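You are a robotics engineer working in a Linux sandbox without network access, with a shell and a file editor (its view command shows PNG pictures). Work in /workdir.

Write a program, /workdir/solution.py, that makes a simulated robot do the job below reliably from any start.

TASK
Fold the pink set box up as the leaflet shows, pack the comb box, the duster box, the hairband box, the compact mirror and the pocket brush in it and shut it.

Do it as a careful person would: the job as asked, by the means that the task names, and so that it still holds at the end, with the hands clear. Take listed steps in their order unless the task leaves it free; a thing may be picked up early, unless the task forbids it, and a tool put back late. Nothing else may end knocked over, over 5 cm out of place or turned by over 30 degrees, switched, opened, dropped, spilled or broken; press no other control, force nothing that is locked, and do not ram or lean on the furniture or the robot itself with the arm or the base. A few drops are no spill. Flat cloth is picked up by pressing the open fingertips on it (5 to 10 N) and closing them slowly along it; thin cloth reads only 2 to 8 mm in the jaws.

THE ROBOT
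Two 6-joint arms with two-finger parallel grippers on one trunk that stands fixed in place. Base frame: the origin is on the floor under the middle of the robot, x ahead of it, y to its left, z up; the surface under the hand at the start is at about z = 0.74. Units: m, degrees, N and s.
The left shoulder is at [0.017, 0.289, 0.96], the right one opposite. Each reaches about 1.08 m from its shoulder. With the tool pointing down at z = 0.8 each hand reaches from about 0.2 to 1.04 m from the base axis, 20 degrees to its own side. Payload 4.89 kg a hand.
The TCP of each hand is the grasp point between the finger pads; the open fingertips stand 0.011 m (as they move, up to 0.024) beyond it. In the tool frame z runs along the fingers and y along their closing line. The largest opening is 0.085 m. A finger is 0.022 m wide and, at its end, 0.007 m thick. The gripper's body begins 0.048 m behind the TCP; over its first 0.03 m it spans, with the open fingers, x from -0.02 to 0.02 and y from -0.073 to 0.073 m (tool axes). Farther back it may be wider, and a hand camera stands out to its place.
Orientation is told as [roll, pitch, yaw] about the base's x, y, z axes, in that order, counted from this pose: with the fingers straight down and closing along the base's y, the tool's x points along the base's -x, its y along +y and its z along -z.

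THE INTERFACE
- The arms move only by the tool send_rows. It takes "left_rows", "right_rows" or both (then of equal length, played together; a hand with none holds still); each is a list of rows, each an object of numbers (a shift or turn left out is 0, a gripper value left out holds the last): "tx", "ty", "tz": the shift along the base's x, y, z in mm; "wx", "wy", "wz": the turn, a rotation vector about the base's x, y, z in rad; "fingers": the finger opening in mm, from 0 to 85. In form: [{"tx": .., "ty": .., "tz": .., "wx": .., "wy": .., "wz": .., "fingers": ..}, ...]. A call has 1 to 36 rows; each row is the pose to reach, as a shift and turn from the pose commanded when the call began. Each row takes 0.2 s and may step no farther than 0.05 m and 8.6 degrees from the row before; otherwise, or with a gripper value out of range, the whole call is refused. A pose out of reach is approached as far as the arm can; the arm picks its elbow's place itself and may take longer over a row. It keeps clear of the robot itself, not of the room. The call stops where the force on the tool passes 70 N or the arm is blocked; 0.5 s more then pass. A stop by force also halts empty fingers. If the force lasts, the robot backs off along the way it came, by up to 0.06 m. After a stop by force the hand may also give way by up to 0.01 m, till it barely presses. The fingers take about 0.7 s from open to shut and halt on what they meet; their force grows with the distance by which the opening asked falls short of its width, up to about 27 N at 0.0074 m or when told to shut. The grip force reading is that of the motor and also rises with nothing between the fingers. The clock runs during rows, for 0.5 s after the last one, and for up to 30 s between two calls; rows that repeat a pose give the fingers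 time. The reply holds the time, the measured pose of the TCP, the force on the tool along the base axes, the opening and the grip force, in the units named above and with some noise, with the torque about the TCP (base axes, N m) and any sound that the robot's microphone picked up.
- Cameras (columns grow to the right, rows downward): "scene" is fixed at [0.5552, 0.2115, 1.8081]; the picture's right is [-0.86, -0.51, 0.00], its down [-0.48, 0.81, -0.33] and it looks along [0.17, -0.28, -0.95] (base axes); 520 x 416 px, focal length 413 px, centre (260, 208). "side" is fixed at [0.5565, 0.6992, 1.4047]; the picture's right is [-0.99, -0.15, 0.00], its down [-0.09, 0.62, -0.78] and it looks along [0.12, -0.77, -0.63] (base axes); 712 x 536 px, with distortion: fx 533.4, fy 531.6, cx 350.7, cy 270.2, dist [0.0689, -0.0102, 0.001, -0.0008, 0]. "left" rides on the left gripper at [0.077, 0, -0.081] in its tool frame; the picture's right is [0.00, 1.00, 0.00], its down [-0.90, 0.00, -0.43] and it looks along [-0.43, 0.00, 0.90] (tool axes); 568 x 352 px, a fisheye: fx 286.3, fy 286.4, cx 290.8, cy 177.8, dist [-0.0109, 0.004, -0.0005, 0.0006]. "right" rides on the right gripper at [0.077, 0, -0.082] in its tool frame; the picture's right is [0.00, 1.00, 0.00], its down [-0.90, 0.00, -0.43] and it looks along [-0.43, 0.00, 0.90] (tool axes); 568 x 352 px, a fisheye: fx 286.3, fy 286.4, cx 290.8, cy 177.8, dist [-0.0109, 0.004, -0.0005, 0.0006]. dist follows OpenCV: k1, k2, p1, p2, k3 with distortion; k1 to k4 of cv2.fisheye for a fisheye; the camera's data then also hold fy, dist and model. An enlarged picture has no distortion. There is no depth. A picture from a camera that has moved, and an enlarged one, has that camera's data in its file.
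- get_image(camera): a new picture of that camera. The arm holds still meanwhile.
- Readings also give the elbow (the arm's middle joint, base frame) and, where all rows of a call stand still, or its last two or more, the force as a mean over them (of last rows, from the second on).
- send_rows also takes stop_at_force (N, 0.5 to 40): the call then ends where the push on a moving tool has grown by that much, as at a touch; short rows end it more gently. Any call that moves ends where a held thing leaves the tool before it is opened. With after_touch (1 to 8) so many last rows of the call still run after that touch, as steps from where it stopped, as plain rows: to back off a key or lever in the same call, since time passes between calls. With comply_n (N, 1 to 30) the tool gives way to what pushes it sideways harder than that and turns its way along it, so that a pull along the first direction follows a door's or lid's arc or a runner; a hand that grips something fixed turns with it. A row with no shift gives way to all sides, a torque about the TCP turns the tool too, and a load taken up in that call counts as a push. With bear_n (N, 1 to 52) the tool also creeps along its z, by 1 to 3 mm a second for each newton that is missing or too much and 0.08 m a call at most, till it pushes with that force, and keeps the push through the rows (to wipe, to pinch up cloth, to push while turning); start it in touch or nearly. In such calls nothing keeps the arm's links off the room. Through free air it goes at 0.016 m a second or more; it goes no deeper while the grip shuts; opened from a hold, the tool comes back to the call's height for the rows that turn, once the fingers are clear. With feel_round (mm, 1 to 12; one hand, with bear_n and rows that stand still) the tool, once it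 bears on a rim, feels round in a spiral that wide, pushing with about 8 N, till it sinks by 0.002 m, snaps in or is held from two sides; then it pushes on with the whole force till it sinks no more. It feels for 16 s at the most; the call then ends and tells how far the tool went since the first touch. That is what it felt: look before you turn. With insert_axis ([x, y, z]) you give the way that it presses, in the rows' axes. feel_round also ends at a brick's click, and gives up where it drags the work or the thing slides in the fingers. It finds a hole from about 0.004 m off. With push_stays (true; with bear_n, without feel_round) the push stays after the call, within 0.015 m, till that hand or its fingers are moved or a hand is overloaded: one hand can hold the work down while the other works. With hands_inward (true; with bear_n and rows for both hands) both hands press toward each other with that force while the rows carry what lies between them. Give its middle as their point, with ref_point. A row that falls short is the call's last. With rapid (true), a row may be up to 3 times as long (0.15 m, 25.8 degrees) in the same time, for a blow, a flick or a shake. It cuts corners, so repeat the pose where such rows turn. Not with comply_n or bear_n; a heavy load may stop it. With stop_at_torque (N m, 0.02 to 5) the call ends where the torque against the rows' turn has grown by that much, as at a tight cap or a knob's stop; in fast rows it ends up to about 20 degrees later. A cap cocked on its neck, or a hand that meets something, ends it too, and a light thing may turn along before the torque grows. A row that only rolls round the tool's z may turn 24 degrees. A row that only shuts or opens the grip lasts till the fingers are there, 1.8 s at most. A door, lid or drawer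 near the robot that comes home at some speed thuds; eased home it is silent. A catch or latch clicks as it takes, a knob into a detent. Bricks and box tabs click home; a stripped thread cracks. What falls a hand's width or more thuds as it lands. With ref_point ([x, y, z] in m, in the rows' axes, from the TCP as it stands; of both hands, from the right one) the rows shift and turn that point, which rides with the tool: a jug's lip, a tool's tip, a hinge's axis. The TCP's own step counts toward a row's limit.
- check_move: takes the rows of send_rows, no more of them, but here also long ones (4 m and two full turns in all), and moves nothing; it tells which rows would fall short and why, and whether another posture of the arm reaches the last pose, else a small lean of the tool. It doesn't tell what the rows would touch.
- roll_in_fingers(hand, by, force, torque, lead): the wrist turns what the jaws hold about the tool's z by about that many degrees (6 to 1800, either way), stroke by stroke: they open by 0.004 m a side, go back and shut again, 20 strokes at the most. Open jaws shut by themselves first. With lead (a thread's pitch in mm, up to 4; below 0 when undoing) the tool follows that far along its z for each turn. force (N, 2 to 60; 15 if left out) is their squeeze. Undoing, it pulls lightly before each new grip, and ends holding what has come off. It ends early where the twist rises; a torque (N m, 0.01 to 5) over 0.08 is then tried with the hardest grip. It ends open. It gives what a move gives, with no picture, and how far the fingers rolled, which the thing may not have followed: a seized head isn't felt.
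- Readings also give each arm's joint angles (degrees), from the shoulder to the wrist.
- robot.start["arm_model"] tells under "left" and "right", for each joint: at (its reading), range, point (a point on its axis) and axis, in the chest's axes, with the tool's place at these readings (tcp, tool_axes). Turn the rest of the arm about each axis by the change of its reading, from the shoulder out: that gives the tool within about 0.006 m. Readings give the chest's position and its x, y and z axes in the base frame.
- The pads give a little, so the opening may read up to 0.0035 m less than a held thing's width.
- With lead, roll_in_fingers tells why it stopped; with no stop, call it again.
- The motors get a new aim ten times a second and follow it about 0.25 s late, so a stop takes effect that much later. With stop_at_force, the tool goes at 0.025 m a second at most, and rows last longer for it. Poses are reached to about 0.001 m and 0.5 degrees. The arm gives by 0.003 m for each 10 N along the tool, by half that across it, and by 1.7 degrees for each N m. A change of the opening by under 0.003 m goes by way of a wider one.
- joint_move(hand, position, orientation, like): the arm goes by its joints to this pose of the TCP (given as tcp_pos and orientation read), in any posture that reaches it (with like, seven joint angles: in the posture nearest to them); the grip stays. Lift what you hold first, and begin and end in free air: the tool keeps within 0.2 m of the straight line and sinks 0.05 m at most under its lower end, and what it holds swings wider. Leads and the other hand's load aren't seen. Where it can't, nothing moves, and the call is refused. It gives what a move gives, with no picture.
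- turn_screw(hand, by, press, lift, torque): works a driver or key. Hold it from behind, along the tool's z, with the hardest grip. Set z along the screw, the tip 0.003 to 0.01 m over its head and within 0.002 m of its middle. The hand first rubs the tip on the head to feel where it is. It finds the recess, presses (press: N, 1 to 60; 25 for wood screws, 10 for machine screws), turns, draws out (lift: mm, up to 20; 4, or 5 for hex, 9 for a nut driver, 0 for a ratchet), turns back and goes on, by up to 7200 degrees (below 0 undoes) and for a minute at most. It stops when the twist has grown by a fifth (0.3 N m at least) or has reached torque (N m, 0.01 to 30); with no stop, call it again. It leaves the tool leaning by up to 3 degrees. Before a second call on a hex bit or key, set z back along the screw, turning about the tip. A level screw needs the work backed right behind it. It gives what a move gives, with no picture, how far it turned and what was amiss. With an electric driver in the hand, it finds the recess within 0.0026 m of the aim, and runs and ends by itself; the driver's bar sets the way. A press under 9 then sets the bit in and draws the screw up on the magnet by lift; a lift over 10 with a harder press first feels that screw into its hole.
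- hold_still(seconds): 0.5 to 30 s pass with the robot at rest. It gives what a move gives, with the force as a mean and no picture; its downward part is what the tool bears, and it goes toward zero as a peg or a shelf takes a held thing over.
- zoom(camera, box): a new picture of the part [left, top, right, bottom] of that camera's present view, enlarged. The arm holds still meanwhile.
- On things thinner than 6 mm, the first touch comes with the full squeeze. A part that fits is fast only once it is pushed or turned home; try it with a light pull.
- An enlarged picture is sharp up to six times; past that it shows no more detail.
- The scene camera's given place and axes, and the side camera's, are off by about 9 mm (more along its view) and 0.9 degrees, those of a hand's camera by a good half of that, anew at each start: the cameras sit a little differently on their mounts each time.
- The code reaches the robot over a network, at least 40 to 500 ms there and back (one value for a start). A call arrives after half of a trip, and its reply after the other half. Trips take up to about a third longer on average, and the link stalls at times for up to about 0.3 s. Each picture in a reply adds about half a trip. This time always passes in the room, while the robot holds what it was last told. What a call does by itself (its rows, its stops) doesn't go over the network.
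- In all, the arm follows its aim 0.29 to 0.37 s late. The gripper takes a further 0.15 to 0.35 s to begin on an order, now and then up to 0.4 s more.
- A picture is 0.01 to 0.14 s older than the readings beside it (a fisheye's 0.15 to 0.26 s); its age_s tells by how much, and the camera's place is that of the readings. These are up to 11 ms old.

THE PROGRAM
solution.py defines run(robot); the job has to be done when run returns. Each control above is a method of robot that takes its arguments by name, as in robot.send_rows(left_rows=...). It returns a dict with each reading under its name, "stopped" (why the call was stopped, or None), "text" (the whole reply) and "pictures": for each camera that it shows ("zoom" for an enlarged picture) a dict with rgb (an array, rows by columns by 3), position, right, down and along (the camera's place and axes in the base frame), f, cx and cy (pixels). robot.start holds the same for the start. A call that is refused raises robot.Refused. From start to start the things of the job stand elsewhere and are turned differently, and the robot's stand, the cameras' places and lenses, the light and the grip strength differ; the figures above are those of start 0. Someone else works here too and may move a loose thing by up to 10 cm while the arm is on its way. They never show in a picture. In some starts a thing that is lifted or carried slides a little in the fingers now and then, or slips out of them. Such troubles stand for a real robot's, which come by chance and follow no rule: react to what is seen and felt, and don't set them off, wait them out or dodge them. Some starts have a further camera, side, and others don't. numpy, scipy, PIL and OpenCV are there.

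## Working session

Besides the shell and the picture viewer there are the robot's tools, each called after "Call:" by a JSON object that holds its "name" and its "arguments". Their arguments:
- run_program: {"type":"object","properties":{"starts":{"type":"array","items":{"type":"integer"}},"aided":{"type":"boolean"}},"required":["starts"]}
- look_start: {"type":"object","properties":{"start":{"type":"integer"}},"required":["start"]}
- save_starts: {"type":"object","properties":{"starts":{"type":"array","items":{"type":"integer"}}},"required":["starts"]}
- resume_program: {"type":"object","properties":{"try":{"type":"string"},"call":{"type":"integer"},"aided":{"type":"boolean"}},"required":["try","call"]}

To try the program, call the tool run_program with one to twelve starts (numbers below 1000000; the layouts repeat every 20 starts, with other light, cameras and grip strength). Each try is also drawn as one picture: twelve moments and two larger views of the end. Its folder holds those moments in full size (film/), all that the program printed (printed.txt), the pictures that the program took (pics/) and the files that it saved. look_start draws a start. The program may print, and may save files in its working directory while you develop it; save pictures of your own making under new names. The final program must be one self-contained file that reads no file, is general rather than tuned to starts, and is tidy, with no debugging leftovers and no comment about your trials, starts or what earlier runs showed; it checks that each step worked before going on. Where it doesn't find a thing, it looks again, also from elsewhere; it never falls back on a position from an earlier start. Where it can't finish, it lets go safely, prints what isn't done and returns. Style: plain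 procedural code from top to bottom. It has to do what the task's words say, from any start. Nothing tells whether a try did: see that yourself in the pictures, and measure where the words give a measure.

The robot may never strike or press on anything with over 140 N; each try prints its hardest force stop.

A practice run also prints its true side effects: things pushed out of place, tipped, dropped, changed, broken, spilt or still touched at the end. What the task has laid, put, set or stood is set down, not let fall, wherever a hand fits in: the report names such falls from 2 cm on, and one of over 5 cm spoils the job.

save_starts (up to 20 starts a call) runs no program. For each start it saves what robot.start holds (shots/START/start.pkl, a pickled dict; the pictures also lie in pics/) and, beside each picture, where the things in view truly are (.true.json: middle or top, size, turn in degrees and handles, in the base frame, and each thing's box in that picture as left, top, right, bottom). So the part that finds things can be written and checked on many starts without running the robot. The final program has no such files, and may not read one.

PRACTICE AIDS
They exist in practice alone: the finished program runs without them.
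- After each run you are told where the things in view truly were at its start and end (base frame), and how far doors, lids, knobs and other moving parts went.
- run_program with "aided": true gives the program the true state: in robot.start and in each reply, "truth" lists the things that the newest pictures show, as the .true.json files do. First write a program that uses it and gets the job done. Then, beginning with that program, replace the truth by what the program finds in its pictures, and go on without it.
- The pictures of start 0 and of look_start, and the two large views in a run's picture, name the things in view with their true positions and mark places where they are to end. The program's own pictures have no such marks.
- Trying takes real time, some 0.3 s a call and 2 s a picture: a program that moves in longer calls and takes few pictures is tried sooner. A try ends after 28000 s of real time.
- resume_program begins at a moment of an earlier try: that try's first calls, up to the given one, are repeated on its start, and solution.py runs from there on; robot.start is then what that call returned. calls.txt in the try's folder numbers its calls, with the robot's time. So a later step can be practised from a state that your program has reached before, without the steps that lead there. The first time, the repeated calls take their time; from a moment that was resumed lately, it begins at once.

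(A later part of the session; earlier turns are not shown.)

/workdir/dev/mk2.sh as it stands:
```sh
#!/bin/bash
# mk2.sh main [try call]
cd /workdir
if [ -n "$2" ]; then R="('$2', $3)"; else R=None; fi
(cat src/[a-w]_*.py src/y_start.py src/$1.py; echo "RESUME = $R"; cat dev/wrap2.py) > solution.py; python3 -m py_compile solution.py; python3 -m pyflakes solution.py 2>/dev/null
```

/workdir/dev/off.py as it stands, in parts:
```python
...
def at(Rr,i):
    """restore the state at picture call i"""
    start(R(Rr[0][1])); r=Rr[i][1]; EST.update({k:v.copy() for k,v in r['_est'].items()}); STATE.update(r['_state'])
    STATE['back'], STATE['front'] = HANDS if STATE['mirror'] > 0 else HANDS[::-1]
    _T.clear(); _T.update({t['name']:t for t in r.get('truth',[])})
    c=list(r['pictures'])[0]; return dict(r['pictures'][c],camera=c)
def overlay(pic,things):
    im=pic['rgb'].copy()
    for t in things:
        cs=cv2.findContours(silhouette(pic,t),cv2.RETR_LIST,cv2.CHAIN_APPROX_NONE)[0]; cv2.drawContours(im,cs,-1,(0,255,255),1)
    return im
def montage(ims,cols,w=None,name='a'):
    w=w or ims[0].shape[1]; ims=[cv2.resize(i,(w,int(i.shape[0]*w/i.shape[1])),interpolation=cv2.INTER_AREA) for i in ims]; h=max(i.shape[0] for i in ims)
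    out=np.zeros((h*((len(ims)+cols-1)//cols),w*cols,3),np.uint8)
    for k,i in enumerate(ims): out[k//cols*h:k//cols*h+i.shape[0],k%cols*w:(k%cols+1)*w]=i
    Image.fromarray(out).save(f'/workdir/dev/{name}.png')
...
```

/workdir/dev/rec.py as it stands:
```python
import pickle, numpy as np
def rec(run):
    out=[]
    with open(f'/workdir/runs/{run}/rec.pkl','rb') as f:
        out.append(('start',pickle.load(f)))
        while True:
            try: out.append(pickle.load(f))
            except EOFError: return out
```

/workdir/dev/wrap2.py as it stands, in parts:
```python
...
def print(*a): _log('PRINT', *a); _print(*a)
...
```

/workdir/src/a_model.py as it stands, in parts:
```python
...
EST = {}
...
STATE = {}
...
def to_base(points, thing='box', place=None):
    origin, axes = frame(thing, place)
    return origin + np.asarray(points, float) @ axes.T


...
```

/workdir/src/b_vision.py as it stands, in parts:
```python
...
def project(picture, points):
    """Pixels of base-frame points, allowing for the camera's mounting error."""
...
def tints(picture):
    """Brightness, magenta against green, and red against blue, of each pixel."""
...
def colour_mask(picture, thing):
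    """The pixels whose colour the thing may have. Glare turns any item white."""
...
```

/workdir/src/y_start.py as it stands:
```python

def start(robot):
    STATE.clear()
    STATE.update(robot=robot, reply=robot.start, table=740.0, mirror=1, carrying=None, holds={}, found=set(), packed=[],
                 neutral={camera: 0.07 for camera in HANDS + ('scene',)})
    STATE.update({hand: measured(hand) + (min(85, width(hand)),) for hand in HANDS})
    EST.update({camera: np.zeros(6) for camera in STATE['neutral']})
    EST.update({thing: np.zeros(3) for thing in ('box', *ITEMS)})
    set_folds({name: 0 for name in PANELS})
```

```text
truly, at the start (base frame, m): pink set box middle [0.571, -0.067, 0.741], turned 163.0 degrees; comb box middle [0.798, -0.436, 0.748], turned 48.0 degrees; pink set box inside top [0.57, -0.068, 0.742], turned 163.0 degrees; duster box middle [0.552, -0.497, 0.753], turned 75.0 degrees; hairband box middle [0.524, -0.379, 0.753], turned 59.0 degrees; compact mirror middle [0.534, 0.268, 0.748], turned 17.0 degrees; pocket brush middle [0.742, 0.269, 0.752], turned -137.0 degrees; pink set box inner wall middle [0.618, 0.093, 0.741], turned to -0.0 degrees (shut 90.0, open 0.0); pink set box wall top middle [0.61, 0.066, 0.741], turned to -0.0 degrees (shut 90.0, open 0.0); pink set box front wall middle [0.602, 0.039, 0.741], turned to -0.0 degrees (shut 90.0, open 0.0); pink set box left front ear middle [0.729, 0.002, 0.741], turned to -0.0 degrees (shut 90.0, open 0.0); pink set box left lid wing middle [0.625, -0.315, 0.741], turned to 0.0 degrees (shut 90.0, open 0.0); pink set box right front ear middle [0.476, 0.077, 0.741], turned to -0.0 degrees (shut 90.0, open 0.0); pink set box lid flap middle [0.479, -0.374, 0.741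], turned to -0.0 degrees (shut 90.0, open 0.0); pink set box lid middle [0.508, -0.276, 0.741], turned to -0.0 degrees (shut 90.0, open 0.0); pink set box left side middle [0.697, -0.105, 0.741], turned to 0.0 degrees (shut 90.0, open 0.0)
truly, at the end (base frame, m): pink set box middle [0.571, -0.067, 0.741], turned 163.0 degrees; comb box middle [0.798, -0.436, 0.748], turned 48.0 degrees; pink set box inside top [0.57, -0.068, 0.742], turned 163.0 degrees; duster box middle [0.552, -0.497, 0.753], turned 75.0 degrees; hairband box middle [0.524, -0.379, 0.753], turned 59.0 degrees; compact mirror middle [0.534, 0.268, 0.748], turned 17.0 degrees; pocket brush middle [0.742, 0.269, 0.752], turned -137.0 degrees; pink set box inner wall middle [0.618, 0.093, 0.741], turned to -0.0 degrees (shut 90.0, open 0.0); pink set box wall top middle [0.61, 0.066, 0.741], turned to -0.0 degrees (shut 90.0, open 0.0); pink set box left front ear middle [0.729, 0.002, 0.741], turned to 0.0 degrees (shut 90.0, open 0.0); pink set box front wall middle [0.602, 0.039, 0.741], turned to 0.0 degrees (shut 90.0, open 0.0); leaflet middle [0.947, -0.025, 0.873], turned -99.0 degrees; pink set box right front ear middle [0.476, 0.077, 0.741], turned to 0.0 degrees (shut 90.0, open 0.0); pink set box left side middle [0.697, -0.105, 0.741], turned to 0.0 degrees (shut 90.0, open 0.0); pink set box lid flap middle [0.479, -0.374, 0.741], turned to 0.0 degrees (shut 90.0, open 0.0)
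truly, parts that move: pink set box inner wall turns from 90 (shut) to 0 (open) degrees: -0 at the start, -0 to -0 on the way, -0 at the end; pink set box wall top turns from 90 (shut) to 0 (open) degrees: -0 at the start, -0 to -0 on the way, -0 at the end; pink set box front wall turns from 90 (shut) to 0 (open) degrees: -0 at the start, -0 to -0 on the way, 0 at the end; pink set box left front ear turns from 90 (shut) to 0 (open) degrees: -0 at the start, -0 to -0 on the way, 0 at the end; pink set box left lid wing turns from 90 (shut) to 0 (open) degrees: 0 at the start, 0 to 0 on the way, 0 at the end; pink set box right front ear turns from 90 (shut) to 0 (open) degrees: -0 at the start, -0 to -0 on the way, 0 at the end; pink set box lid flap turns from 90 (shut) to 0 (open) degrees: -0 at the start, -0 to -0 on the way, 0 at the end; pink set box lid turns from 90 (shut) to 0 (open) degrees: -0 at the start, -0 to -0 on the way, -0 at the end

start 9: the program ran to its end; ended at 67 s after 38 calls; force stops 0; side effects: none; picture: runs/034_start9/film.png
truly, at the start (base frame, m): pink set box middle [0.782, 0.119, 0.741], turned 167.0 degrees; comb box middle [1.037, -0.342, 0.748], turned -105.0 degrees; pink set box inside top [0.782, 0.117, 0.742], turned 167.0 degrees; duster box middle [0.95, -0.202, 0.753], turned 164.0 degrees; hairband box middle [0.621, -0.302, 0.751], turned 60.0 degrees; compact mirror middle [0.615, 0.435, 0.748], turned -168.0 degrees; pocket brush middle [0.763, 0.447, 0.752], turned 124.0 degrees; pink set box right front ear middle [0.679, 0.257, 0.741], turned to -0.0 degrees (shut 90.0, open 0.0); pink set box right side middle [0.654, 0.148, 0.741], turned to 0.0 degrees (shut 90.0, open 0.0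); pink set box right back ear middle [0.629, 0.041, 0.741], turned to 0.0 degrees (shut 90.0, open 0.0); pink set box front wall middle [0.807, 0.227, 0.741], turned to -0.0 degrees (shut 90.0, open 0.0); pink set box wall top middle [0.813, 0.254, 0.741], turned to -0.0 degrees (shut 90.0, open 0.0); pink set box inner wall middle [0.819, 0.281, 0.741], turned to -0.0 degrees (shut 90.0, open 0.0)
truly, at the end (base frame, m): pink set box middle [0.782, 0.119, 0.741], turned 167.0 degrees; comb box middle [1.037, -0.342, 0.748], turned -105.0 degrees; pink set box inside top [0.782, 0.117, 0.742], turned 167.0 degrees; duster box middle [0.95, -0.202, 0.753], turned 164.0 degrees; hairband box middle [0.621, -0.302, 0.751], turned 60.0 degrees; compact mirror middle [0.615, 0.435, 0.748], turned -168.0 degrees; pocket brush middle [0.763, 0.447, 0.752], turned 124.0 degrees; pink set box inner wall middle [0.819, 0.281, 0.741], turned to -0.0 degrees (shut 90.0, open 0.0); pink set box wall top middle [0.813, 0.254, 0.741], turned to -0.0 degrees (shut 90.0, open 0.0); pink set box right front ear middle [0.679, 0.257, 0.741], turned to 0.0 degrees (shut 90.0, open 0.0); pink set box front wall middle [0.807, 0.227, 0.741], turned to 0.0 degrees (shut 90.0, open 0.0); pink set box left front ear middle [0.936, 0.198, 0.741], turned to 0.0 degrees (shut 90.0, open 0.0); pink set box right side middle [0.654, 0.148, 0.741], turned to 0.0 degrees (shut 90.0, open 0.0); pink set box left side middle [0.911, 0.089, 0.741], turned to 0.0 degrees (shut 90.0, open 0.0); pink set box right back ear middle [0.629, 0.041, 0.741], turned to 0.0 degrees (shut 90.0, open 0.0); pink set box back wall middle [0.758, 0.011, 0.741], turned to 0.0 degrees (shut 90.0, open 0.0)
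truly, parts that move: pink set box right front ear turns from 90 (shut) to 0 (open) degrees: -0 at the start, -0 to -0 on the way, 0 at the end; pink set box right side turns from 90 (shut) to 0 (open) degrees: 0 at the start, 0 to 0 on the way, 0 at the end; pink set box right back ear turns from 90 (shut) to 0 (open) degrees: 0 at the start, 0 to 0 on the way, 0 at the end; pink set box front wall turns from 90 (shut) to 0 (open) degrees: -0 at the start, -0 to -0 on the way, 0 at the end; pink set box wall top turns from 90 (shut) to 0 (open) degrees: -0 at the start, -0 to -0 on the way, -0 at the end; pink set box inner wall turns from 90 (shut) to 0 (open) degrees: -0 at the start, -0 to -0 on the way, -0 at the end; pink set box left front ear turns from 90 (shut) to 0 (open) degrees: -0 at the start, -0 to -0 on the way, 0 at the end; pink set box left side turns from 90 (shut) to 0 (open) degrees: 0 at the start, 0 to 0 on the way, 0 at the end

start 13: the program ran to its end; ended at 90 s after 46 calls; force stops 0; side effects: none; picture: runs/034_start13/film.png
truly, at the start (base frame, m): pink set box middle [0.645, 0.051, 0.741], turned 155.0 degrees; comb box middle [0.604, -0.418, 0.748], turned -58.0 degrees; pink set box inside top [0.645, 0.05, 0.742], turned 155.0 degrees; duster box middle [0.776, -0.229, 0.753], turned 15.0 degrees; hairband box middle [0.781, -0.34, 0.751], turned -4.0 degrees; compact mirror middle [0.55, 0.295, 0.748], turned -37.0 degrees; pocket brush middle [0.932, 0.34, 0.752], turned -95.0 degrees; pink set box right front ear middle [0.574, 0.208, 0.741], turned to -0.0 degrees (shut 90.0, open 0.0); pink set box right side middle [0.526, 0.107, 0.741], turned to 0.0 degrees (shut 90.0, open 0.0);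 pink set box lid flap middle [0.508, -0.239, 0.741], turned to 0.0 degrees (shut 90.0, open 0.0); pink set box left lid wing middle [0.662, -0.202, 0.741], turned to 0.0 degrees (shut 90.0, open 0.0); pink set box lid middle [0.552, -0.146, 0.741], turned to 0.0 degrees (shut 90.0, open 0.0); pink set box front wall middle [0.693, 0.151, 0.741], turned to -0.0 degrees (shut 90.0, open 0.0); pink set box right back ear middle [0.479, 0.008, 0.741], turned to 0.0 degrees (shut 90.0, open 0.0); pink set box wall top middle [0.705, 0.176, 0.741], turned to -0.0 degrees (shut 90.0, open 0.0); pink set box inner wall middle [0.717, 0.202, 0.741], turned to -0.0 degrees (shut 90.0, open 0.0)
truly, at the end (base frame, m): pink set box middle [0.645, 0.051, 0.741], turned 155.0 degrees; comb box middle [0.604, -0.418, 0.748], turned -58.0 degrees; pink set box inside top [0.645, 0.05, 0.742], turned 155.0 degrees; duster box middle [0.776, -0.229, 0.753], turned 15.0 degrees; hairband box middle [0.781, -0.34, 0.751], turned -4.0 degrees; compact mirror middle [0.55, 0.295, 0.748], turned -37.0 degrees; pocket brush middle [0.932, 0.34, 0.752], turned -95.0 degrees; pink set box inner wall middle [0.717, 0.202, 0.741], turned to -0.0 degrees (shut 90.0, open 0.0); pink set box wall top middle [0.705, 0.176, 0.741], turned to -0.0 degrees (shut 90.0, open 0.0); pink set box left front ear middle [0.812, 0.095, 0.741], turned to 0.0 degrees (shut 90.0, open 0.0); pink set box front wall middle [0.693, 0.151, 0.741], turned to 0.0 degrees (shut 90.0, open 0.0); leaflet middle [0.965, 0.019, 0.873], turned -85.0 degrees; pink set box right front ear middle [0.574, 0.208, 0.741], turned to 0.0 degrees (shut 90.0, open 0.0); pink set box left side middle [0.765, -0.006, 0.741], turned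 to 0.0 degrees (shut 90.0, open 0.0)
truly, parts that move: pink set box right front ear turns from 90 (shut) to 0 (open) degrees: -0 at the start, -0 to -0 on the way, 0 at the end; pink set box right side turns from 90 (shut) to 0 (open) degrees: 0 at the start, 0 to 0 on the way, 0 at the end; pink set box lid flap turns from 90 (shut) to 0 (open) degrees: 0 at the start, 0 to 0 on the way, 0 at the end; pink set box left lid wing turns from 90 (shut) to 0 (open) degrees: 0 at the start, 0 to 0 on the way, 0 at the end; pink set box lid turns from 90 (shut) to 0 (open) degrees: 0 at the start, 0 to 0 on the way, -0 at the end; pink set box front wall turns from 90 (shut) to 0 (open) degrees: -0 at the start, -0 to -0 on the way, 0 at the end; pink set box right back ear turns from 90 (shut) to 0 (open) degrees: 0 at the start, 0 to 0 on the way, 0 at the end; pink set box wall top turns from 90 (shut) to 0 (open) degrees: -0 at the start, -0 to -0 on the way, -0 at the end

start 14: the program ran to its end; ended at 76 s after 39 calls; force stops 0; side effects: none; picture: runs/034_start14/film.png
truly, at the start (base frame, m): pink set box middle [0.641, -0.034, 0.741], turned 171.0 degrees; comb box middle [0.564, -0.443, 0.748], turned 78.0 degrees; pink set box inside top [0.641, -0.035, 0.742], turned 171.0 degrees; duster box middle [0.946, -0.357, 0.753], turned 47.0 degrees; hairband box middle [0.911, -0.478, 0.751], turned -51.0 degrees; compact mirror middle [0.588, 0.223, 0.748], turned 15.0 degrees; pocket brush middle [0.728, 0.32, 0.752], turned 104.0 degrees; pink set box right front ear middle [0.528, 0.097, 0.741], turned to -0.0 degrees (shut 90.0, open 0.0); pink set box wall top middle [0.663, 0.104, 0.741], turned to -0.0 degrees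 (shut 90.0, open 0.0); pink set box inner wall middle [0.667, 0.131, 0.741], turned to -0.0 degrees (shut 90.0, open 0.0); pink set box front wall middle [0.658, 0.076, 0.741], turned to -0.0 degrees (shut 90.0, open 0.0); pink set box right side middle [0.511, -0.013, 0.741], turned to 0.0 degrees (shut 90.0, open 0.0); pink set box left front ear middle [0.789, 0.056, 0.741], turned to -0.0 degrees (shut 90.0, open 0.0); pink set box right back ear middle [0.494, -0.122, 0.741], turned to 0.0 degrees (shut 90.0, open 0.0); pink set box back wall middle [0.624, -0.143, 0.741], turned to -0.0 degrees (shut 90.0, open 0.0); pink set box left side middle [0.772, -0.054, 0.741], turned to 0.0 degrees (shut 90.0, open 0.0)
truly, at the end (base frame, m): pink set box middle [0.641, -0.034, 0.741], turned 171.0 degrees; comb box middle [0.564, -0.443, 0.748], turned 78.0 degrees; pink set box inside top [0.641, -0.035, 0.742], turned 171.0 degrees; duster box middle [0.946, -0.357, 0.753], turned 47.0 degrees; hairband box middle [0.911, -0.478, 0.751], turned -51.0 degrees; compact mirror middle [0.588, 0.223, 0.748], turned 15.0 degrees; pocket brush middle [0.728, 0.32, 0.752], turned 104.0 degrees; pink set box inner wall middle [0.667, 0.131, 0.741], turned to -0.0 degrees (shut 90.0, open 0.0); pink set box wall top middle [0.663, 0.104, 0.741], turned to -0.0 degrees (shut 90.0, open 0.0); pink set box front wall middle [0.658, 0.076, 0.741], turned to 0.0 degrees (shut 90.0, open 0.0); pink set box left front ear middle [0.789, 0.056, 0.741], turned to 0.0 degrees (shut 90.0, open 0.0); pink set box right front ear middle [0.528, 0.097, 0.741], turned to 0.0 degrees (shut 90.0, open 0.0); pink set box left side middle [0.772, -0.054, 0.741], turned to 0.0 degrees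 (shut 90.0, open 0.0); pink set box right side middle [0.511, -0.013, 0.741], turned to 0.1 degrees (shut 90.0, open 0.0); leaflet middle [1.031, -0.032, 0.873], turned -85.0 degrees
truly, parts that move: pink set box right front ear turns from 90 (shut) to 0 (open) degrees: -0 at the start, -0 to -0 on the way, 0 at the end; pink set box wall top turns from 90 (shut) to 0 (open) degrees: -0 at the start, -0 to -0 on the way, -0 at the end; pink set box inner wall turns from 90 (shut) to 0 (open) degrees: -0 at the start, -0 to -0 on the way, -0 at the end; pink set box front wall turns from 90 (shut) to 0 (open) degrees: -0 at the start, -0 to -0 on the way, 0 at the end; pink set box right side turns from 90 (shut) to 0 (open) degrees: 0 at the start, 0 to 0.1 on the way, 0.1 at the end; pink set box left front ear turns from 90 (shut) to 0 (open) degrees: -0 at the start, -0 to -0 on the way, 0 at the end; pink set box right back ear turns from 90 (shut) to 0 (open) degrees: 0 at the start, 0 to 0 on the way, 0 at the end; pink set box back wall turns from 90 (shut) to 0 (open) degrees: -0 at the start, -0 to -0 on the way, 0 at the end

start 17: the program ran to its end; ended at 78 s after 45 calls; force stops 0; side effects: none; picture: runs/034_start17/film.png
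truly, at the start (base frame, m): pink set box middle [0.723, -0.2, 0.741], turned 14.0 degrees; comb box middle [0.958, -0.404, 0.748], turned -40.0 degrees; pink set box inside top [0.722, -0.199, 0.742], turned 14.0 degrees; duster box middle [0.66, -0.535, 0.753], turned 176.0 degrees; hairband box middle [0.564, -0.482, 0.751], turned 113.0 degrees; compact mirror middle [0.62, 0.216, 0.748], turned 164.0 degrees; pocket brush middle [0.734, 0.234, 0.752], turned 166.0 degrees; pink set box left front ear middle [0.621, -0.34, 0.741], turned to -0.0 degrees (shut 90.0, open 0.0); pink set box left side middle [0.594, -0.232, 0.741], turned to 0.0 degrees (shut 90.0, open 0.0); pink set box left lid wing middle [0.55, -0.015, 0.741], turned to 0.0 degrees (shut 90.0, open 0.0); pink set box lid flap middle [0.646, 0.111, 0.741], turned to 0.0 degrees (shut 90.0, open 0.0); pink set box lid middle [0.671, 0.011, 0.741], turned to 0.0 degrees (shut 90.0, open 0.0); pink set box left back ear middle [0.568, -0.125, 0.741], turned to 0.0 degrees (shut 90.0, open 0.0); pink set box wall top middle [0.756, -0.336, 0.741], turned to -0.0 degrees (shut 90.0, open 0.0); pink set box inner wall middle [0.762, -0.363, 0.741], turned to -0.0 degrees (shut 90.0, open 0.0); pink set box front wall middle [0.749, -0.308, 0.741], turned to -0.0 degrees (shut 90.0, open 0.0)
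truly, at the end (base frame, m): pink set box middle [0.723, -0.2, 0.741], turned 14.0 degrees; comb box middle [0.958, -0.404, 0.748], turned -40.0 degrees; pink set box inside top [0.722, -0.199, 0.742], turned 14.0 degrees; duster box middle [0.66, -0.535, 0.753], turned 176.0 degrees; hairband box middle [0.564, -0.482, 0.751], turned 113.0 degrees; compact mirror middle [0.62, 0.216, 0.748], turned 164.0 degrees; pocket brush middle [0.734, 0.234, 0.752], turned 166.0 degrees; pink set box lid flap middle [0.646, 0.111, 0.741], turned to 0.0 degrees (shut 90.0, open 0.0); pink set box right lid wing middle [0.79, 0.044, 0.741], turned to 0.0 degrees (shut 90.0, open 0.0); pink set box lid middle [0.671, 0.011, 0.741], turned to -0.0 degrees (shut 90.0, open 0.0); pink set box left lid wing middle [0.55, -0.015, 0.741], turned to 0.0 degrees (shut 90.0, open 0.0); pink set box right back ear middle [0.824, -0.062, 0.741], turned to 0.0 degrees (shut 90.0, open 0.0); pink set box back wall middle [0.696, -0.093, 0.741], turned to 0.0 degrees (shut 90.0, open 0.0); pink set box left back ear middle [0.568, -0.125, 0.741], turned to 0.0 degrees (shut 90.0, open 0.0); pink set box right side middle [0.851, -0.169, 0.741], turned to 0.0 degrees (shut 90.0, open 0.0)
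truly, parts that move: pink set box left front ear turns from 90 (shut) to 0 (open) degrees: -0 at the start, -0 to -0 on the way, 0 at the end; pink set box left side turns from 90 (shut) to 0 (open) degrees: 0 at the start, 0 to 0 on the way, 0 at the end; pink set box left lid wing turns from 90 (shut) to 0 (open) degrees: 0 at the start, 0 to 0 on the way, 0 at the end; pink set box lid flap turns from 90 (shut) to 0 (open) degrees: 0 at the start, 0 to 0 on the way, 0 at the end; pink set box lid turns from 90 (shut) to 0 (open) degrees: 0 at the start, 0 to 0 on the way, -0 at the end; pink set box left back ear turns from 90 (shut) to 0 (open) degrees: 0 at the start, 0 to 0 on the way, 0 at the end; pink set box wall top turns from 90 (shut) to 0 (open) degrees: -0 at the start, -0 to -0 on the way, -0 at the end; pink set box inner wall turns from 90 (shut) to 0 (open) degrees: -0 at the start, -0 to -0 on the way, -0 at the end

start 19: the program ran to its end; ended at 87 s after 46 calls; force stops 0; side effects: none; picture: runs/034_start19/film.png
truly, at the start (base frame, m): pink set box middle [0.637, -0.007, 0.741], turned 161.0 degrees; comb box middle [0.483, -0.323, 0.75], turned 76.0 degrees; pink set box inside top [0.637, -0.008, 0.742], turned 161.0 degrees; duster box middle [0.861, -0.296, 0.753], turned -124.0 degrees; hairband box middle [0.686, -0.383, 0.751], turned 170.0 degrees; compact mirror middle [0.614, 0.354, 0.748], turned -129.0 degrees; pocket brush middle [0.834, 0.357, 0.752], turned 129.0 degrees; pink set box inner wall middle [0.691, 0.151, 0.741], turned to -0.0 degrees (shut 90.0, open 0.0); pink set box lid middle [0.567, -0.213, 0.741], turned to -0.0 degrees (shut 90.0, open 0.0); pink set box wall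 top middle [0.682, 0.125, 0.741], turned to -0.0 degrees (shut 90.0, open 0.0); pink set box left lid wing middle [0.682, -0.256, 0.741], turned to 0.0 degrees (shut 90.0, open 0.0); pink set box lid flap middle [0.534, -0.311, 0.741], turned to -0.0 degrees (shut 90.0, open 0.0); pink set box front wall middle [0.673, 0.098, 0.741], turned to -0.0 degrees (shut 90.0, open 0.0); pink set box right front ear middle [0.549, 0.141, 0.741], turned to -0.0 degrees (shut 90.0, open 0.0); pink set box back wall middle [0.602, -0.112, 0.741], turned to -0.0 degrees (shut 90.0, open 0.0); pink set box left back ear middle [0.726, -0.154, 0.741], turned to 0.0 degrees (shut 90.0, open 0.0)
truly, at the end (base frame, m): pink set box middle [0.637, -0.007, 0.741], turned 161.0 degrees; comb box middle [0.483, -0.323, 0.75], turned 76.0 degrees; pink set box inside top [0.637, -0.008, 0.742], turned 161.0 degrees; duster box middle [0.861, -0.296, 0.753], turned -124.0 degrees; hairband box middle [0.686, -0.383, 0.751], turned 170.0 degrees; compact mirror middle [0.614, 0.354, 0.748], turned -129.0 degrees; pocket brush middle [0.834, 0.357, 0.752], turned 129.0 degrees; pink set box inner wall middle [0.691, 0.151, 0.741], turned to -0.0 degrees (shut 90.0, open 0.0); pink set box wall top middle [0.682, 0.125, 0.741], turned to -0.0 degrees (shut 90.0, open 0.0); leaflet middle [0.927, 0.063, 0.873], turned -85.0 degrees; pink set box left front ear middle [0.798, 0.056, 0.741], turned to 0.0 degrees (shut 90.0, open 0.0); pink set box front wall middle [0.673, 0.098, 0.741], turned to 0.0 degrees (shut 90.0, open 0.0); pink set box right front ear middle [0.549, 0.141, 0.741], turned to 0.0 degrees (shut 90.0, open 0.0); pink set box left side middle [0.762, -0.05, 0.741],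 turned to 0.0 degrees (shut 90.0, open 0.0)
truly, parts that move: pink set box inner wall turns from 90 (shut) to 0 (open) degrees: -0 at the start, -0 to -0 on the way, -0 at the end; pink set box lid turns from 90 (shut) to 0 (open) degrees: -0 at the start, -0 to -0 on the way, -0 at the end; pink set box wall top turns from 90 (shut) to 0 (open) degrees: -0 at the start, -0 to -0 on the way, -0 at the end; pink set box left lid wing turns from 90 (shut) to 0 (open) degrees: 0 at the start, 0 to 0 on the way, 0 at the end; pink set box lid flap turns from 90 (shut) to 0 (open) degrees: -0 at the start, -0 to -0 on the way, -0 at the end; pink set box front wall turns from 90 (shut) to 0 (open) degrees: -0 at the start, -0 to -0 on the way, 0 at the end; pink set box right front ear turns from 90 (shut) to 0 (open) degrees: -0 at the start, -0 to -0 on the way, 0 at the end; pink set box back wall turns from 90 (shut) to 0 (open) degrees: -0 at the start, -0 to -0 on the way, 0 at the end
```

```bash
cd /workdir; for s in 0 1 2 3 5 7 8 9 13 14 17 19; do echo "== $s"; grep -E "table|calibrated|Trace|Error|Failed|END" runs/034_start$s/log.txt | grep -v "^\[" | tr -s ' ' | tr '\n' ' '; echo; grep -E "> (search )?(comb|dust|hair|comp|pock)" runs/034_start$s/log.txt | sed -E 's/ +> //; s/search /S/; s/ (box|mirror|brush)//; s/\[[^]]*\]//; s/sup=//; s/err=//' | tr -s ' ' | tr '\n' ';'; echo; done; sed -n 1,16p runs/034_start0/log.txt
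```

```text
== 0
 > table 740.0 [740.2 740.1]  > calibrated err=(-0.1,0.5,0.06) [-0.7 -4.4 4.3 0.2 -0.3 -0.1] [ 1.5 1.5 11. -0.2 0.1 -0.1] [0. 0. 0. 0. 0. 0.] {'left': 0.01, 'right': 0.05, 'scene': 0.09} END real 204 
Scomb 0.89 (1.7,-1.7,-0.1);Sduster 0.83 (0.7,-2.8,-0.5);Shairband 0.90 (1.8,0.8,0.4);Scompact 0.96 (0.1,1.6,0.0);Spocket 0.36 (11.3,7.6,-26.6);Spocket 0.53 (1.7,8.9,-12.9);comb 0.98 (-0.2,0.2,-0.1) ;comb 0.98 (0.4,0.3,-0.3) ;duster 0.99 (0.1,0.2,-0.5) ;duster 0.98 (0.5,0.3,-0.4) ;hairband 0.97 (1.2,0.2,0.3) ;hairband 0.97 (1.8,-0.1,0.4) ;compact 0.98 (0.8,1.2,0.0) ;compact 0.97 (0.8,1.3,0.0) ;Spocket 0.45 (-5.7,0.0,-1.3);pocket 0.45 (-5.7,0.0,-1.3) ;Spocket 0.50 (-5.7,0.2,-0.3);pocket 0.50 (-5.7,0.2,-0.3) ;
== 1
 > table 740.0 [740.1 740.1]  > calibrated err=(-0.0,1.7,0.10) [ 2.7 5.3 -5.2 0.6 0.2 0.4] [-4.5 1.7 9.8 -0. 0.3 -0.7] [0. 0. 0. 0. 0. 0.] {'left': 0.11, 'right': 0.05, 'scene': 0.03} END real 176 
Scomb 0.91 (-1.1,-2.9,0.2);Sduster 0.92 (-0.1,-1.4,-0.8);Shairband 0.85 (2.4,-5.0,0.2);Scompact 0.97 (-2.2,-0.1,-0.0);Spocket 0.37 (1.4,11.7,-7.3);Spocket 0.55 (0.9,10.1,-13.9);comb 0.93 (1.0,-1.8,-0.1) ;comb 0.95 (2.6,-1.1,0.1) ;duster 0.92 (-0.1,-1.9,0.1) ;duster 0.98 (0.3,-1.0,0.1) ;hairband 0.93 (1.4,-2.1,-0.6) ;hairband 0.94 (1.2,-1.3,0.2) ;compact 0.97 (-2.4,-0.7,0.0) ;compact 0.96 (-2.1,-0.1,0.0) ;Spocket 0.43 (-4.9,-0.2,-1.0);pocket 0.43 (-4.9,-0.2,-1.0) ;Spocket 0.43 (-15.9,-0.7,-0.7);pocket 0.43 (-15.9,-0.7,-0.7) ;
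== 2
 > table 740.0 [740. 740.2]  > calibrated err=(-0.2,-0.0,0.06) [ 0. -5.3 3.4 0.3 -0.2 0. ] [ 4. -0.5 -2.3 -0.1 -0.1 -0.8] [0. 0. 0. 0. 0. 0.] {'left': 0.01, 'right': -0.0, 'scene': -0.04} END real 148 
Scomb 0.89 (0.0,-1.6,0.5);Sduster 0.93 (1.4,-0.6,0.7);Shairband 0.95 (-0.7,-0.9,-0.3);Scompact 0.96 (0.0,0.4,0.0);Spocket 0.52 (1.3,-9.3,13.7);comb 0.95 (1.3,-0.1,0.5) ;comb 0.96 (5.0,-0.0,0.6) ;duster 0.95 (0.4,0.9,0.1) ;duster 0.96 (0.9,0.7,-0.1) ;hairband 0.88 (-0.6,0.6,0.1) ;hairband 0.87 (-0.9,0.5,-0.1) ;compact 0.98 (1.7,-0.6,0.0) ;compact 0.95 (2.6,-0.6,0.0) ;Spocket 0.38 (0.2,-9.5,8.3);pocket 0.38 (0.2,-9.5,8.3) ;Spocket 0.31 (31.9,-6.0,20.2);pocket 0.31 (31.9,-6.0,20.2) ;
== 3
 > table 740.0 [740.3 740.1]  > calibrated err=(0.4,-0.0,0.08) [-0.1 1.1 -0.7 0.3 0.2 -0.1] [-2.6 3.3 -1.5 0.2 -0.3 0.4] [0. 0. 0. 0. 0. 0.] {'left': 0.06, 'right': 0.11, 'scene': 0.12} END real 169 
Scomb 0.96 (0.5,-0.3,0.2);Sduster 0.91 (-0.9,-1.1,0.6);Shairband 0.94 (0.8,-0.9,0.4);Scompact 0.96 (0.7,-0.4,-0.0);Spocket 0.52 (1.3,8.8,-12.9);comb 0.93 (0.2,-0.9,0.4) ;comb 0.97 (1.1,0.1,0.1) ;duster 0.89 (0.7,-1.0,0.2) ;duster 0.90 (-0.5,0.4,0.0) ;hairband 0.89 (0.9,-0.2,-1.1) ;hairband 0.83 (0.7,0.0,0.2) ;compact 0.98 (-1.1,-0.3,-0.0) ;compact 0.97 (-0.9,-0.0,-0.0) ;Spocket 0.45 (-5.4,-0.7,-0.9);pocket 0.45 (-5.4,-0.7,-0.9) ;Spocket 0.43 (-17.1,-1.1,-1.0);pocket 0.43 (-17.1,-1.1,-1.0) ;
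== 5
 > table 740.0 [740. 740.4]  > calibrated err=(-0.3,0.9,-0.14) [ 5. 1.6 0.9 0.6 -0. -0.2] [ 0.7 -2.7 -3.2 0.5 -0.5 0.2] [0. 0. 0. 0. 0. 0.] {'left': 0.1, 'right': 0.06, 'scene': 0.06} END real 193 
Scomb 0.94 (0.6,1.6,-0.6);Sduster 0.92 (-1.6,-0.6,0.2);Shairband 0.94 (-1.2,-1.3,-0.3);Scompact 0.97 (1.7,-1.0,-0.0);Spocket 0.43 (0.5,-7.1,12.7);Spocket 0.43 (1.1,-9.6,10.6);Spocket 0.71 (1.6,-6.9,18.7);comb 0.95 (1.0,0.9,-0.9) ;comb 0.96 (-0.4,1.1,-0.5) ;duster 0.96 (-1.8,0.2,0.1) ;duster 0.97 (-0.7,0.1,0.3) ;hairband 0.95 (0.5,-0.7,-0.6) ;hairband 0.95 (-0.0,-0.8,-0.8) ;compact 0.97 (1.8,0.2,-0.0) ;compact 0.97 (1.3,-0.1,-0.0) ;Spocket 0.37 (1.3,-7.8,10.0);pocket 0.37 (1.3,-7.8,10.0) ;Spocket 0.32 (30.9,-5.3,20.7);pocket 0.32 (30.9,-5.3,20.7) ;
== 7
 > table 740.0 [740.1 740.1]  > calibrated err=(0.8,-0.4,-0.23) [ 2. 2.2 -2.4 0.3 0. 0.1] [-1.9 0.1 -3.3 0.2 -0.3 0.3] [0. 0. 0. 0. 0. 0.] {'left': 0.08, 'right': 0.18, 'scene': 0.11} END real 199 
Scomb 0.82 (-2.0,-4.5,-0.7);Sduster 0.78 (-1.2,-1.8,-0.1);Shairband 0.81 (-0.1,-4.3,-3.5);Scompact 0.95 (2.3,0.3,-0.0);Spocket 0.00 (-735.0,-258.0,-56.0);Spocket 0.51 (2.4,8.9,-13.9);comb 0.96 (-1.1,-0.2,-0.5) ;comb 0.97 (-0.4,-0.1,-0.8) ;duster 0.94 (-2.8,-0.9,0.0) ;duster 0.90 (0.3,-1.2,-0.2) ;hairband 0.93 (-0.7,0.2,-0.6) ;hairband 0.95 (-0.7,0.4,-0.2) ;compact 0.96 (0.4,-1.0,-0.0) ;compact 0.96 (0.5,-0.0,-0.0) ;Spocket 0.39 (2.3,9.8,-7.5);pocket 0.39 (2.3,9.8,-7.5) ;Spocket 0.32 (30.8,7.9,-21.8);pocket 0.32 (30.8,7.9,-21.8) ;
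== 8
 > table 740.0 [740.2 740. ]  > calibrated err=(0.3,1.3,-0.03) [-3.7 1.4 -4.3 0.6 0.1 -0.1] [-0.7 5.2 0.5 -0.5 -0.1 0.3] [0. 0. 0. 0. 0. 0.] {'left': 0.01, 'right': 0.07, 'scene': -0.01} END real 213 
Scomb 0.95 (-1.0,-1.6,-0.3);Sduster 0.91 (-1.9,-0.2,0.2);Shairband 0.85 (-1.3,-3.7,-0.5);Scompact 0.97 (-1.4,0.2,0.0);Spocket 0.28 (-33.9,17.5,21.8);Spocket 0.49 (1.9,9.0,-12.9);Spocket 0.32 (-50.3,19.8,25.8);Spocket 0.56 (0.1,8.1,-12.8);comb 0.97 (0.2,-0.1,-0.6) ;comb 0.96 (2.0,-0.4,-0.3) ;duster 0.94 (1.2,-0.6,0.0) ;duster 0.91 (0.5,-0.1,-0.0) ;hairband 0.89 (0.8,-0.7,-0.4) ;hairband 0.84 (1.6,-0.6,-0.1) ;compact 0.96 (-1.0,0.9,-0.0) ;compact 0.97 (-0.9,1.3,-0.0) ;Spocket 0.33 (25.1,6.2,-22.1);pocket 0.33 (25.1,6.2,-22.1) ;Spocket 0.31 (-35.1,-2.4,-3.0);pocket 0.31 (-35.1,-2.4,-3.0) ;
== 9
 > table 740.0 [740. 740.1]  > calibrated err=(0.1,0.1,0.00) [3.2 1.6 0.3 0.7 0.4 0.1] [-2.9 -3.2 -9.9 -0. 0.2 0.1] [0. 0. 0. 0. 0. 0.] {'left': 0.13, 'right': 0.1, 'scene': 0.17} END real 155 
Scomb 0.91 (-1.1,-0.4,-0.1);Sduster 0.88 (0.8,-2.1,0.1);Shairband 0.85 (-2.2,-1.5,-0.8);Scompact 0.96 (0.3,-0.0,-0.0);Spocket 0.44 (1.3,-8.2,12.0);Spocket 0.55 (2.7,-8.0,14.4);hairband 0.87 (-0.6,0.4,-0.4) ;hairband 0.80 (-1.2,1.1,0.1) ;compact 0.98 (0.5,-0.6,-0.0) ;compact 0.95 (1.6,-0.7,-0.0) ;Spocket 0.36 (0.7,-8.7,6.6);pocket 0.36 (0.7,-8.7,6.6) ;Spocket 0.32 (28.9,-5.0,20.1);pocket 0.32 (28.9,-5.0,20.1) ;
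== 13
 > table 740.0 [740.2 740.2]  > calibrated err=(0.4,1.6,-0.02) [ 0.2 -1.2 4.3 0.1 0.1 0.1] [-1.6 1. 4.2 0.6 0.3 -0.4] [0. 0. 0. 0. 0. 0.] {'left': 0.29, 'right': 0.05, 'scene': 0.02} END real 178 
Scomb 0.94 (1.6,-1.9,0.1);Sduster 0.94 (0.3,-1.6,0.1);Shairband 0.95 (0.2,-1.9,0.1);Scompact 0.97 (-0.6,0.5,-0.0);Spocket 0.48 (0.7,10.1,-12.3);Spocket 0.54 (3.0,-1.5,-6.2);comb 0.95 (-0.2,-1.7,0.1) ;comb 0.97 (0.8,-1.0,-0.0) ;duster 0.97 (1.1,-0.7,-0.6) ;duster 0.98 (1.3,-0.9,-0.2) ;hairband 0.96 (0.3,-0.9,-1.2) ;hairband 0.96 (1.0,-1.0,-0.6) ;compact 0.96 (-0.7,1.2,-0.0) ;compact 0.93 (-0.4,1.1,-0.0) ;Spocket 0.29 (-32.5,-4.7,-5.3);pocket 0.29 (-32.5,-4.7,-5.3) ;Spocket 0.31 (-36.3,-1.5,-1.3);pocket 0.31 (-36.3,-1.5,-1.3) ;
== 14
 > table 740.0 [740.2 740.1]  > calibrated err=(0.6,0.2,-0.13) [ 3.1 3.9 0.8 0.2 -0.2 0.2] [-0.6 -5.6 -2.8 0.1 0.1 -0.4] [0. 0. 0. 0. 0. 0.] {'left': 0.06, 'right': -0.0, 'scene': 0.06} END real 176 
Scomb 0.94 (-1.2,0.6,0.9);Sduster 0.89 (2.7,-1.1,-0.1);Shairband 0.86 (1.1,2.1,0.4);Scompact 0.96 (-0.1,-1.2,-0.0);Spocket 0.51 (2.3,-8.6,11.4);comb 0.92 (1.1,0.5,-0.4) ;comb 0.92 (-0.4,1.6,-0.2) ;hairband 0.97 (0.3,0.9,-0.4) ;hairband 0.96 (0.7,0.9,0.5) ;compact 0.98 (0.1,-0.9,-0.0) ;compact 0.96 (0.6,-1.0,-0.0) ;Spocket 0.31 (27.7,-5.7,21.5);pocket 0.31 (27.7,-5.7,21.5) ;Spocket 0.31 (25.4,-4.9,22.6);pocket 0.31 (25.4,-4.9,22.6) ;
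== 17
 > table 740.0 [740.2 740.4]  > calibrated err=(-0.4,-0.0,0.11) [ 3.7 -0.7 -5.7 0.3 -0.7 0. ] [-1.3 4.5 -3.1 -0. -0.1 -0.6] [0. 0. 0. 0. 0. 0.] {'left': 0.13, 'right': 0.04, 'scene': 0.12} END real 157 
Scomb 0.89 (-0.7,1.3,0.5);Sduster 0.95 (1.1,0.0,0.7);Shairband 0.96 (0.5,-0.3,3.2);Scompact 0.93 (1.5,0.9,-0.0);Spocket 0.47 (0.5,-7.6,11.5);Spocket 0.33 (-38.9,13.7,14.5);Spocket 0.61 (4.3,-9.0,22.4);duster 0.97 (-0.2,0.7,0.5) ;duster 0.97 (0.6,0.6,0.3) ;hairband 0.95 (-1.0,0.0,-0.2) ;hairband 0.90 (-2.1,-0.1,0.1) ;compact 0.98 (0.2,1.0,-0.0) ;compact 0.98 (0.0,1.1,-0.0) ;Spocket 0.38 (0.9,2.2,1.1);pocket 0.38 (0.9,2.2,1.1) ;Spocket 0.29 (-39.2,0.5,0.6);pocket 0.29 (-39.2,0.5,0.6) ;
== 19
 > table 740.0 [740.2 740.2]  > calibrated err=(0.6,0.3,-0.24) [ 0.5 1.5 -2.8 0.2 0.5 0.2] [ 2.6 -1.1 -3. 0.1 -0.5 0.3] [0. 0. 0. 0. 0. 0.] {'left': 0.12, 'right': 0.08, 'scene': 0.07} END real 205 
Scomb 0.91 (-2.3,-0.6,-0.4);Sduster 0.96 (-1.1,-0.5,0.3);Shairband 0.83 (2.8,-3.3,0.4);Scompact 0.97 (-0.6,-1.4,0.0);Spocket 0.49 (3.2,-9.2,12.1);Spocket 0.57 (5.7,-9.8,15.5);comb 0.96 (1.9,0.5,-0.6) ;Scomb 0.54 (23.6,-99.1,5.1);comb 0.54 (23.6,-99.1,5.1) ;duster 0.89 (0.8,2.1,0.9) ;duster 0.89 (0.1,1.8,0.8) ;hairband 0.94 (-0.9,0.8,-0.0) ;hairband 0.95 (0.2,1.2,0.4) ;compact 0.97 (0.1,-1.7,0.0) ;compact 0.96 (0.5,-2.0,0.0) ;Spocket 0.38 (-0.3,-0.4,0.1);pocket 0.38 (-0.3,-0.4,0.1) ;Spocket 0.29 (-39.0,-0.4,1.3);pocket 0.29 (-39.0,-0.4,1.3) ;
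[1] park t=4.0 left joints allow a turn about the tool's z of: [110.0, -230.0] right joints allow a turn about the tool's z of: [230.0, -120.0] 
[2] survey pic scene 
   > search box sup=0.93 [683. -13. 242.] err=(19.8,20.6,-0.16)
[3] measure_table t=9.3 left joints allow a turn about the tool's z of: [70.0, -270.0] 
[4] measure_table t=11.8 left joints allow a turn about the tool's z of: [70.0, -270.0] stopped in row 8 (left hand): the force on the tool changed by as much as was asked; the commanded pose now lies on the row's line, as far along as th 
[5] measure_table t=14.1 left joints allow a turn about the tool's z of: [60.0, -280.0] 
[6] measure_table t=18.8 right joints allow a turn about the tool's z of: [210.0, -130.0] 
[7] measure_table t=21.2 right joints allow a turn about the tool's z of: [210.0, -130.0] stopped in row 8 (right hand): the force on the tool changed by as much as was asked; the commanded pose now lies on the row's line, as far along as t 
[8] measure_table t=23.5 right joints allow a turn about the tool's z of: [220.0, -120.0] 
   > table 740.0 [740.2 740.1]
[9] calibrate t=28.8 left joints allow a turn about the tool's z of: [200.0, -140.0] right joints allow a turn about the tool's z of: [90.0, -250.0] 
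[10] calibrate pic left 
[11] calibrate pic right 
[12] calibrate t=32.5 left joints allow a turn about the tool's z of: [160.0, -180.0] right joints allow a turn about the tool's z of: [130.0, -210.0] 
[13] calibrate pic left 
[14] calibrate pic right 
```

```bash
cd /workdir
cat > dev/t5.py <<'E'
exec(open('/workdir/dev/off.py').read())
def big_scene(Rr):
    idx=[i for i,(m,r) in enumerate(Rr) if m=='zoom'][:4]
    at(Rr,idx[3]); t=[Rr[i][1]['pictures']['zoom'] for i in idx]
    nxt=[i for i,(m,r) in enumerate(Rr) if m=='get_image' and i>idx[3]][0]; EST['scene']=Rr[nxt][1]['_est']['scene']
    for i in idx: _T.update({x['name']:x for x in Rr[i][1]['truth']})
    return dict(t[0],camera='scene',rgb=np.vstack([np.hstack([t[0]['rgb'],t[1]['rgb']]),np.hstack([t[2]['rgb'],t[3]['rgb']])]))
def crop(pic,n,half,ims):
    t=_T[n]; EST[n]=np.array([t['centre'][0]*1000,t['centre'][1]*1000,t['yaw']]); u,v=project(pic,to_base((0,0,10),n)).astype(int)
    b,m,w=tints(pic); w=w-STATE['neutral'][pic['camera']]
    vis=np.dstack([np.clip(128+m*300,0,255),np.clip(128+w*128,0,255),255*colour_mask(pic,n)]).astype(np.uint8)
    for im in (overlay(pic,[n]),vis): ims.append(cv2.resize(cv2.getRectSubPix(im,(2*half,2*half),(float(u),float(v))),(240,240),interpolation=cv2.INTER_NEAREST))
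if __name__=='__main__':
    ims=[]
    for s in (0,7,8,13):
        Rr=rec(f'034_start{s}'); pic=big_scene(Rr); crop(pic,'pocket brush',50,ims)
        g=[i for i,(m,r) in enumerate(Rr) if m=='get_image']
        crop(at(Rr,g[-2]),'pocket brush',85,ims); crop(at(Rr,g[-1]),'pocket brush',130,ims)
    montage(ims,6)
    print([(k,Rr[i][1]['pictures']['zoom'][k]) for i,(m,r) in enumerate(Rr) if m=='zoom' for k in ('f','cx','cy')])
E
python3 dev/t5.py; grep -o "stopped in row.*" runs/034_start0/log.txt | head -1; python3 -c "
import sys; sys.path.insert(0,'dev')
from rec import rec
R=rec('034_start0'); print([l for l in R[4][1]['text'].split('\n') if 'stop' in l]); print([k for k in R[4][1]])"
```

```text
[('f', 808.2), ('cx', 520.0), ('cy', 416.0), ('f', 808.2), ('cx', 0.0), ('cy', 416.0), ('f', 808.2), ('cx', 520.0), ('cy', 0.0), ('f', 808.2), ('cx', 0.0), ('cy', 0.0)]
stopped in row 8 (left hand): the force on the tool changed by as much as was asked; the commanded pose now lies on the row's line, as far along as th 
["stopped in row 8 (left hand): the force on the tool changed by as much as was asked; the commanded pose now lies on the row's line, as far along as the tool got"]
['stopped', 'text', 'time_s', 'left_tcp_pos', 'left_orientation', 'left_ft_force', 'left_moment', 'left_width', 'left_gripper_force', 'left_joint angles', 'left_elbow', 'right_tcp_pos', 'right_orientation', 'right_ft_force', 'right_moment', 'right_width', 'right_gripper_force', 'right_joint angles', 'right_elbow', "left joints allow a turn about the tool's z of", 'chest position', 'chest axes', 'stopped in row 8 (left hand)', 'truth', 'pictures']
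```

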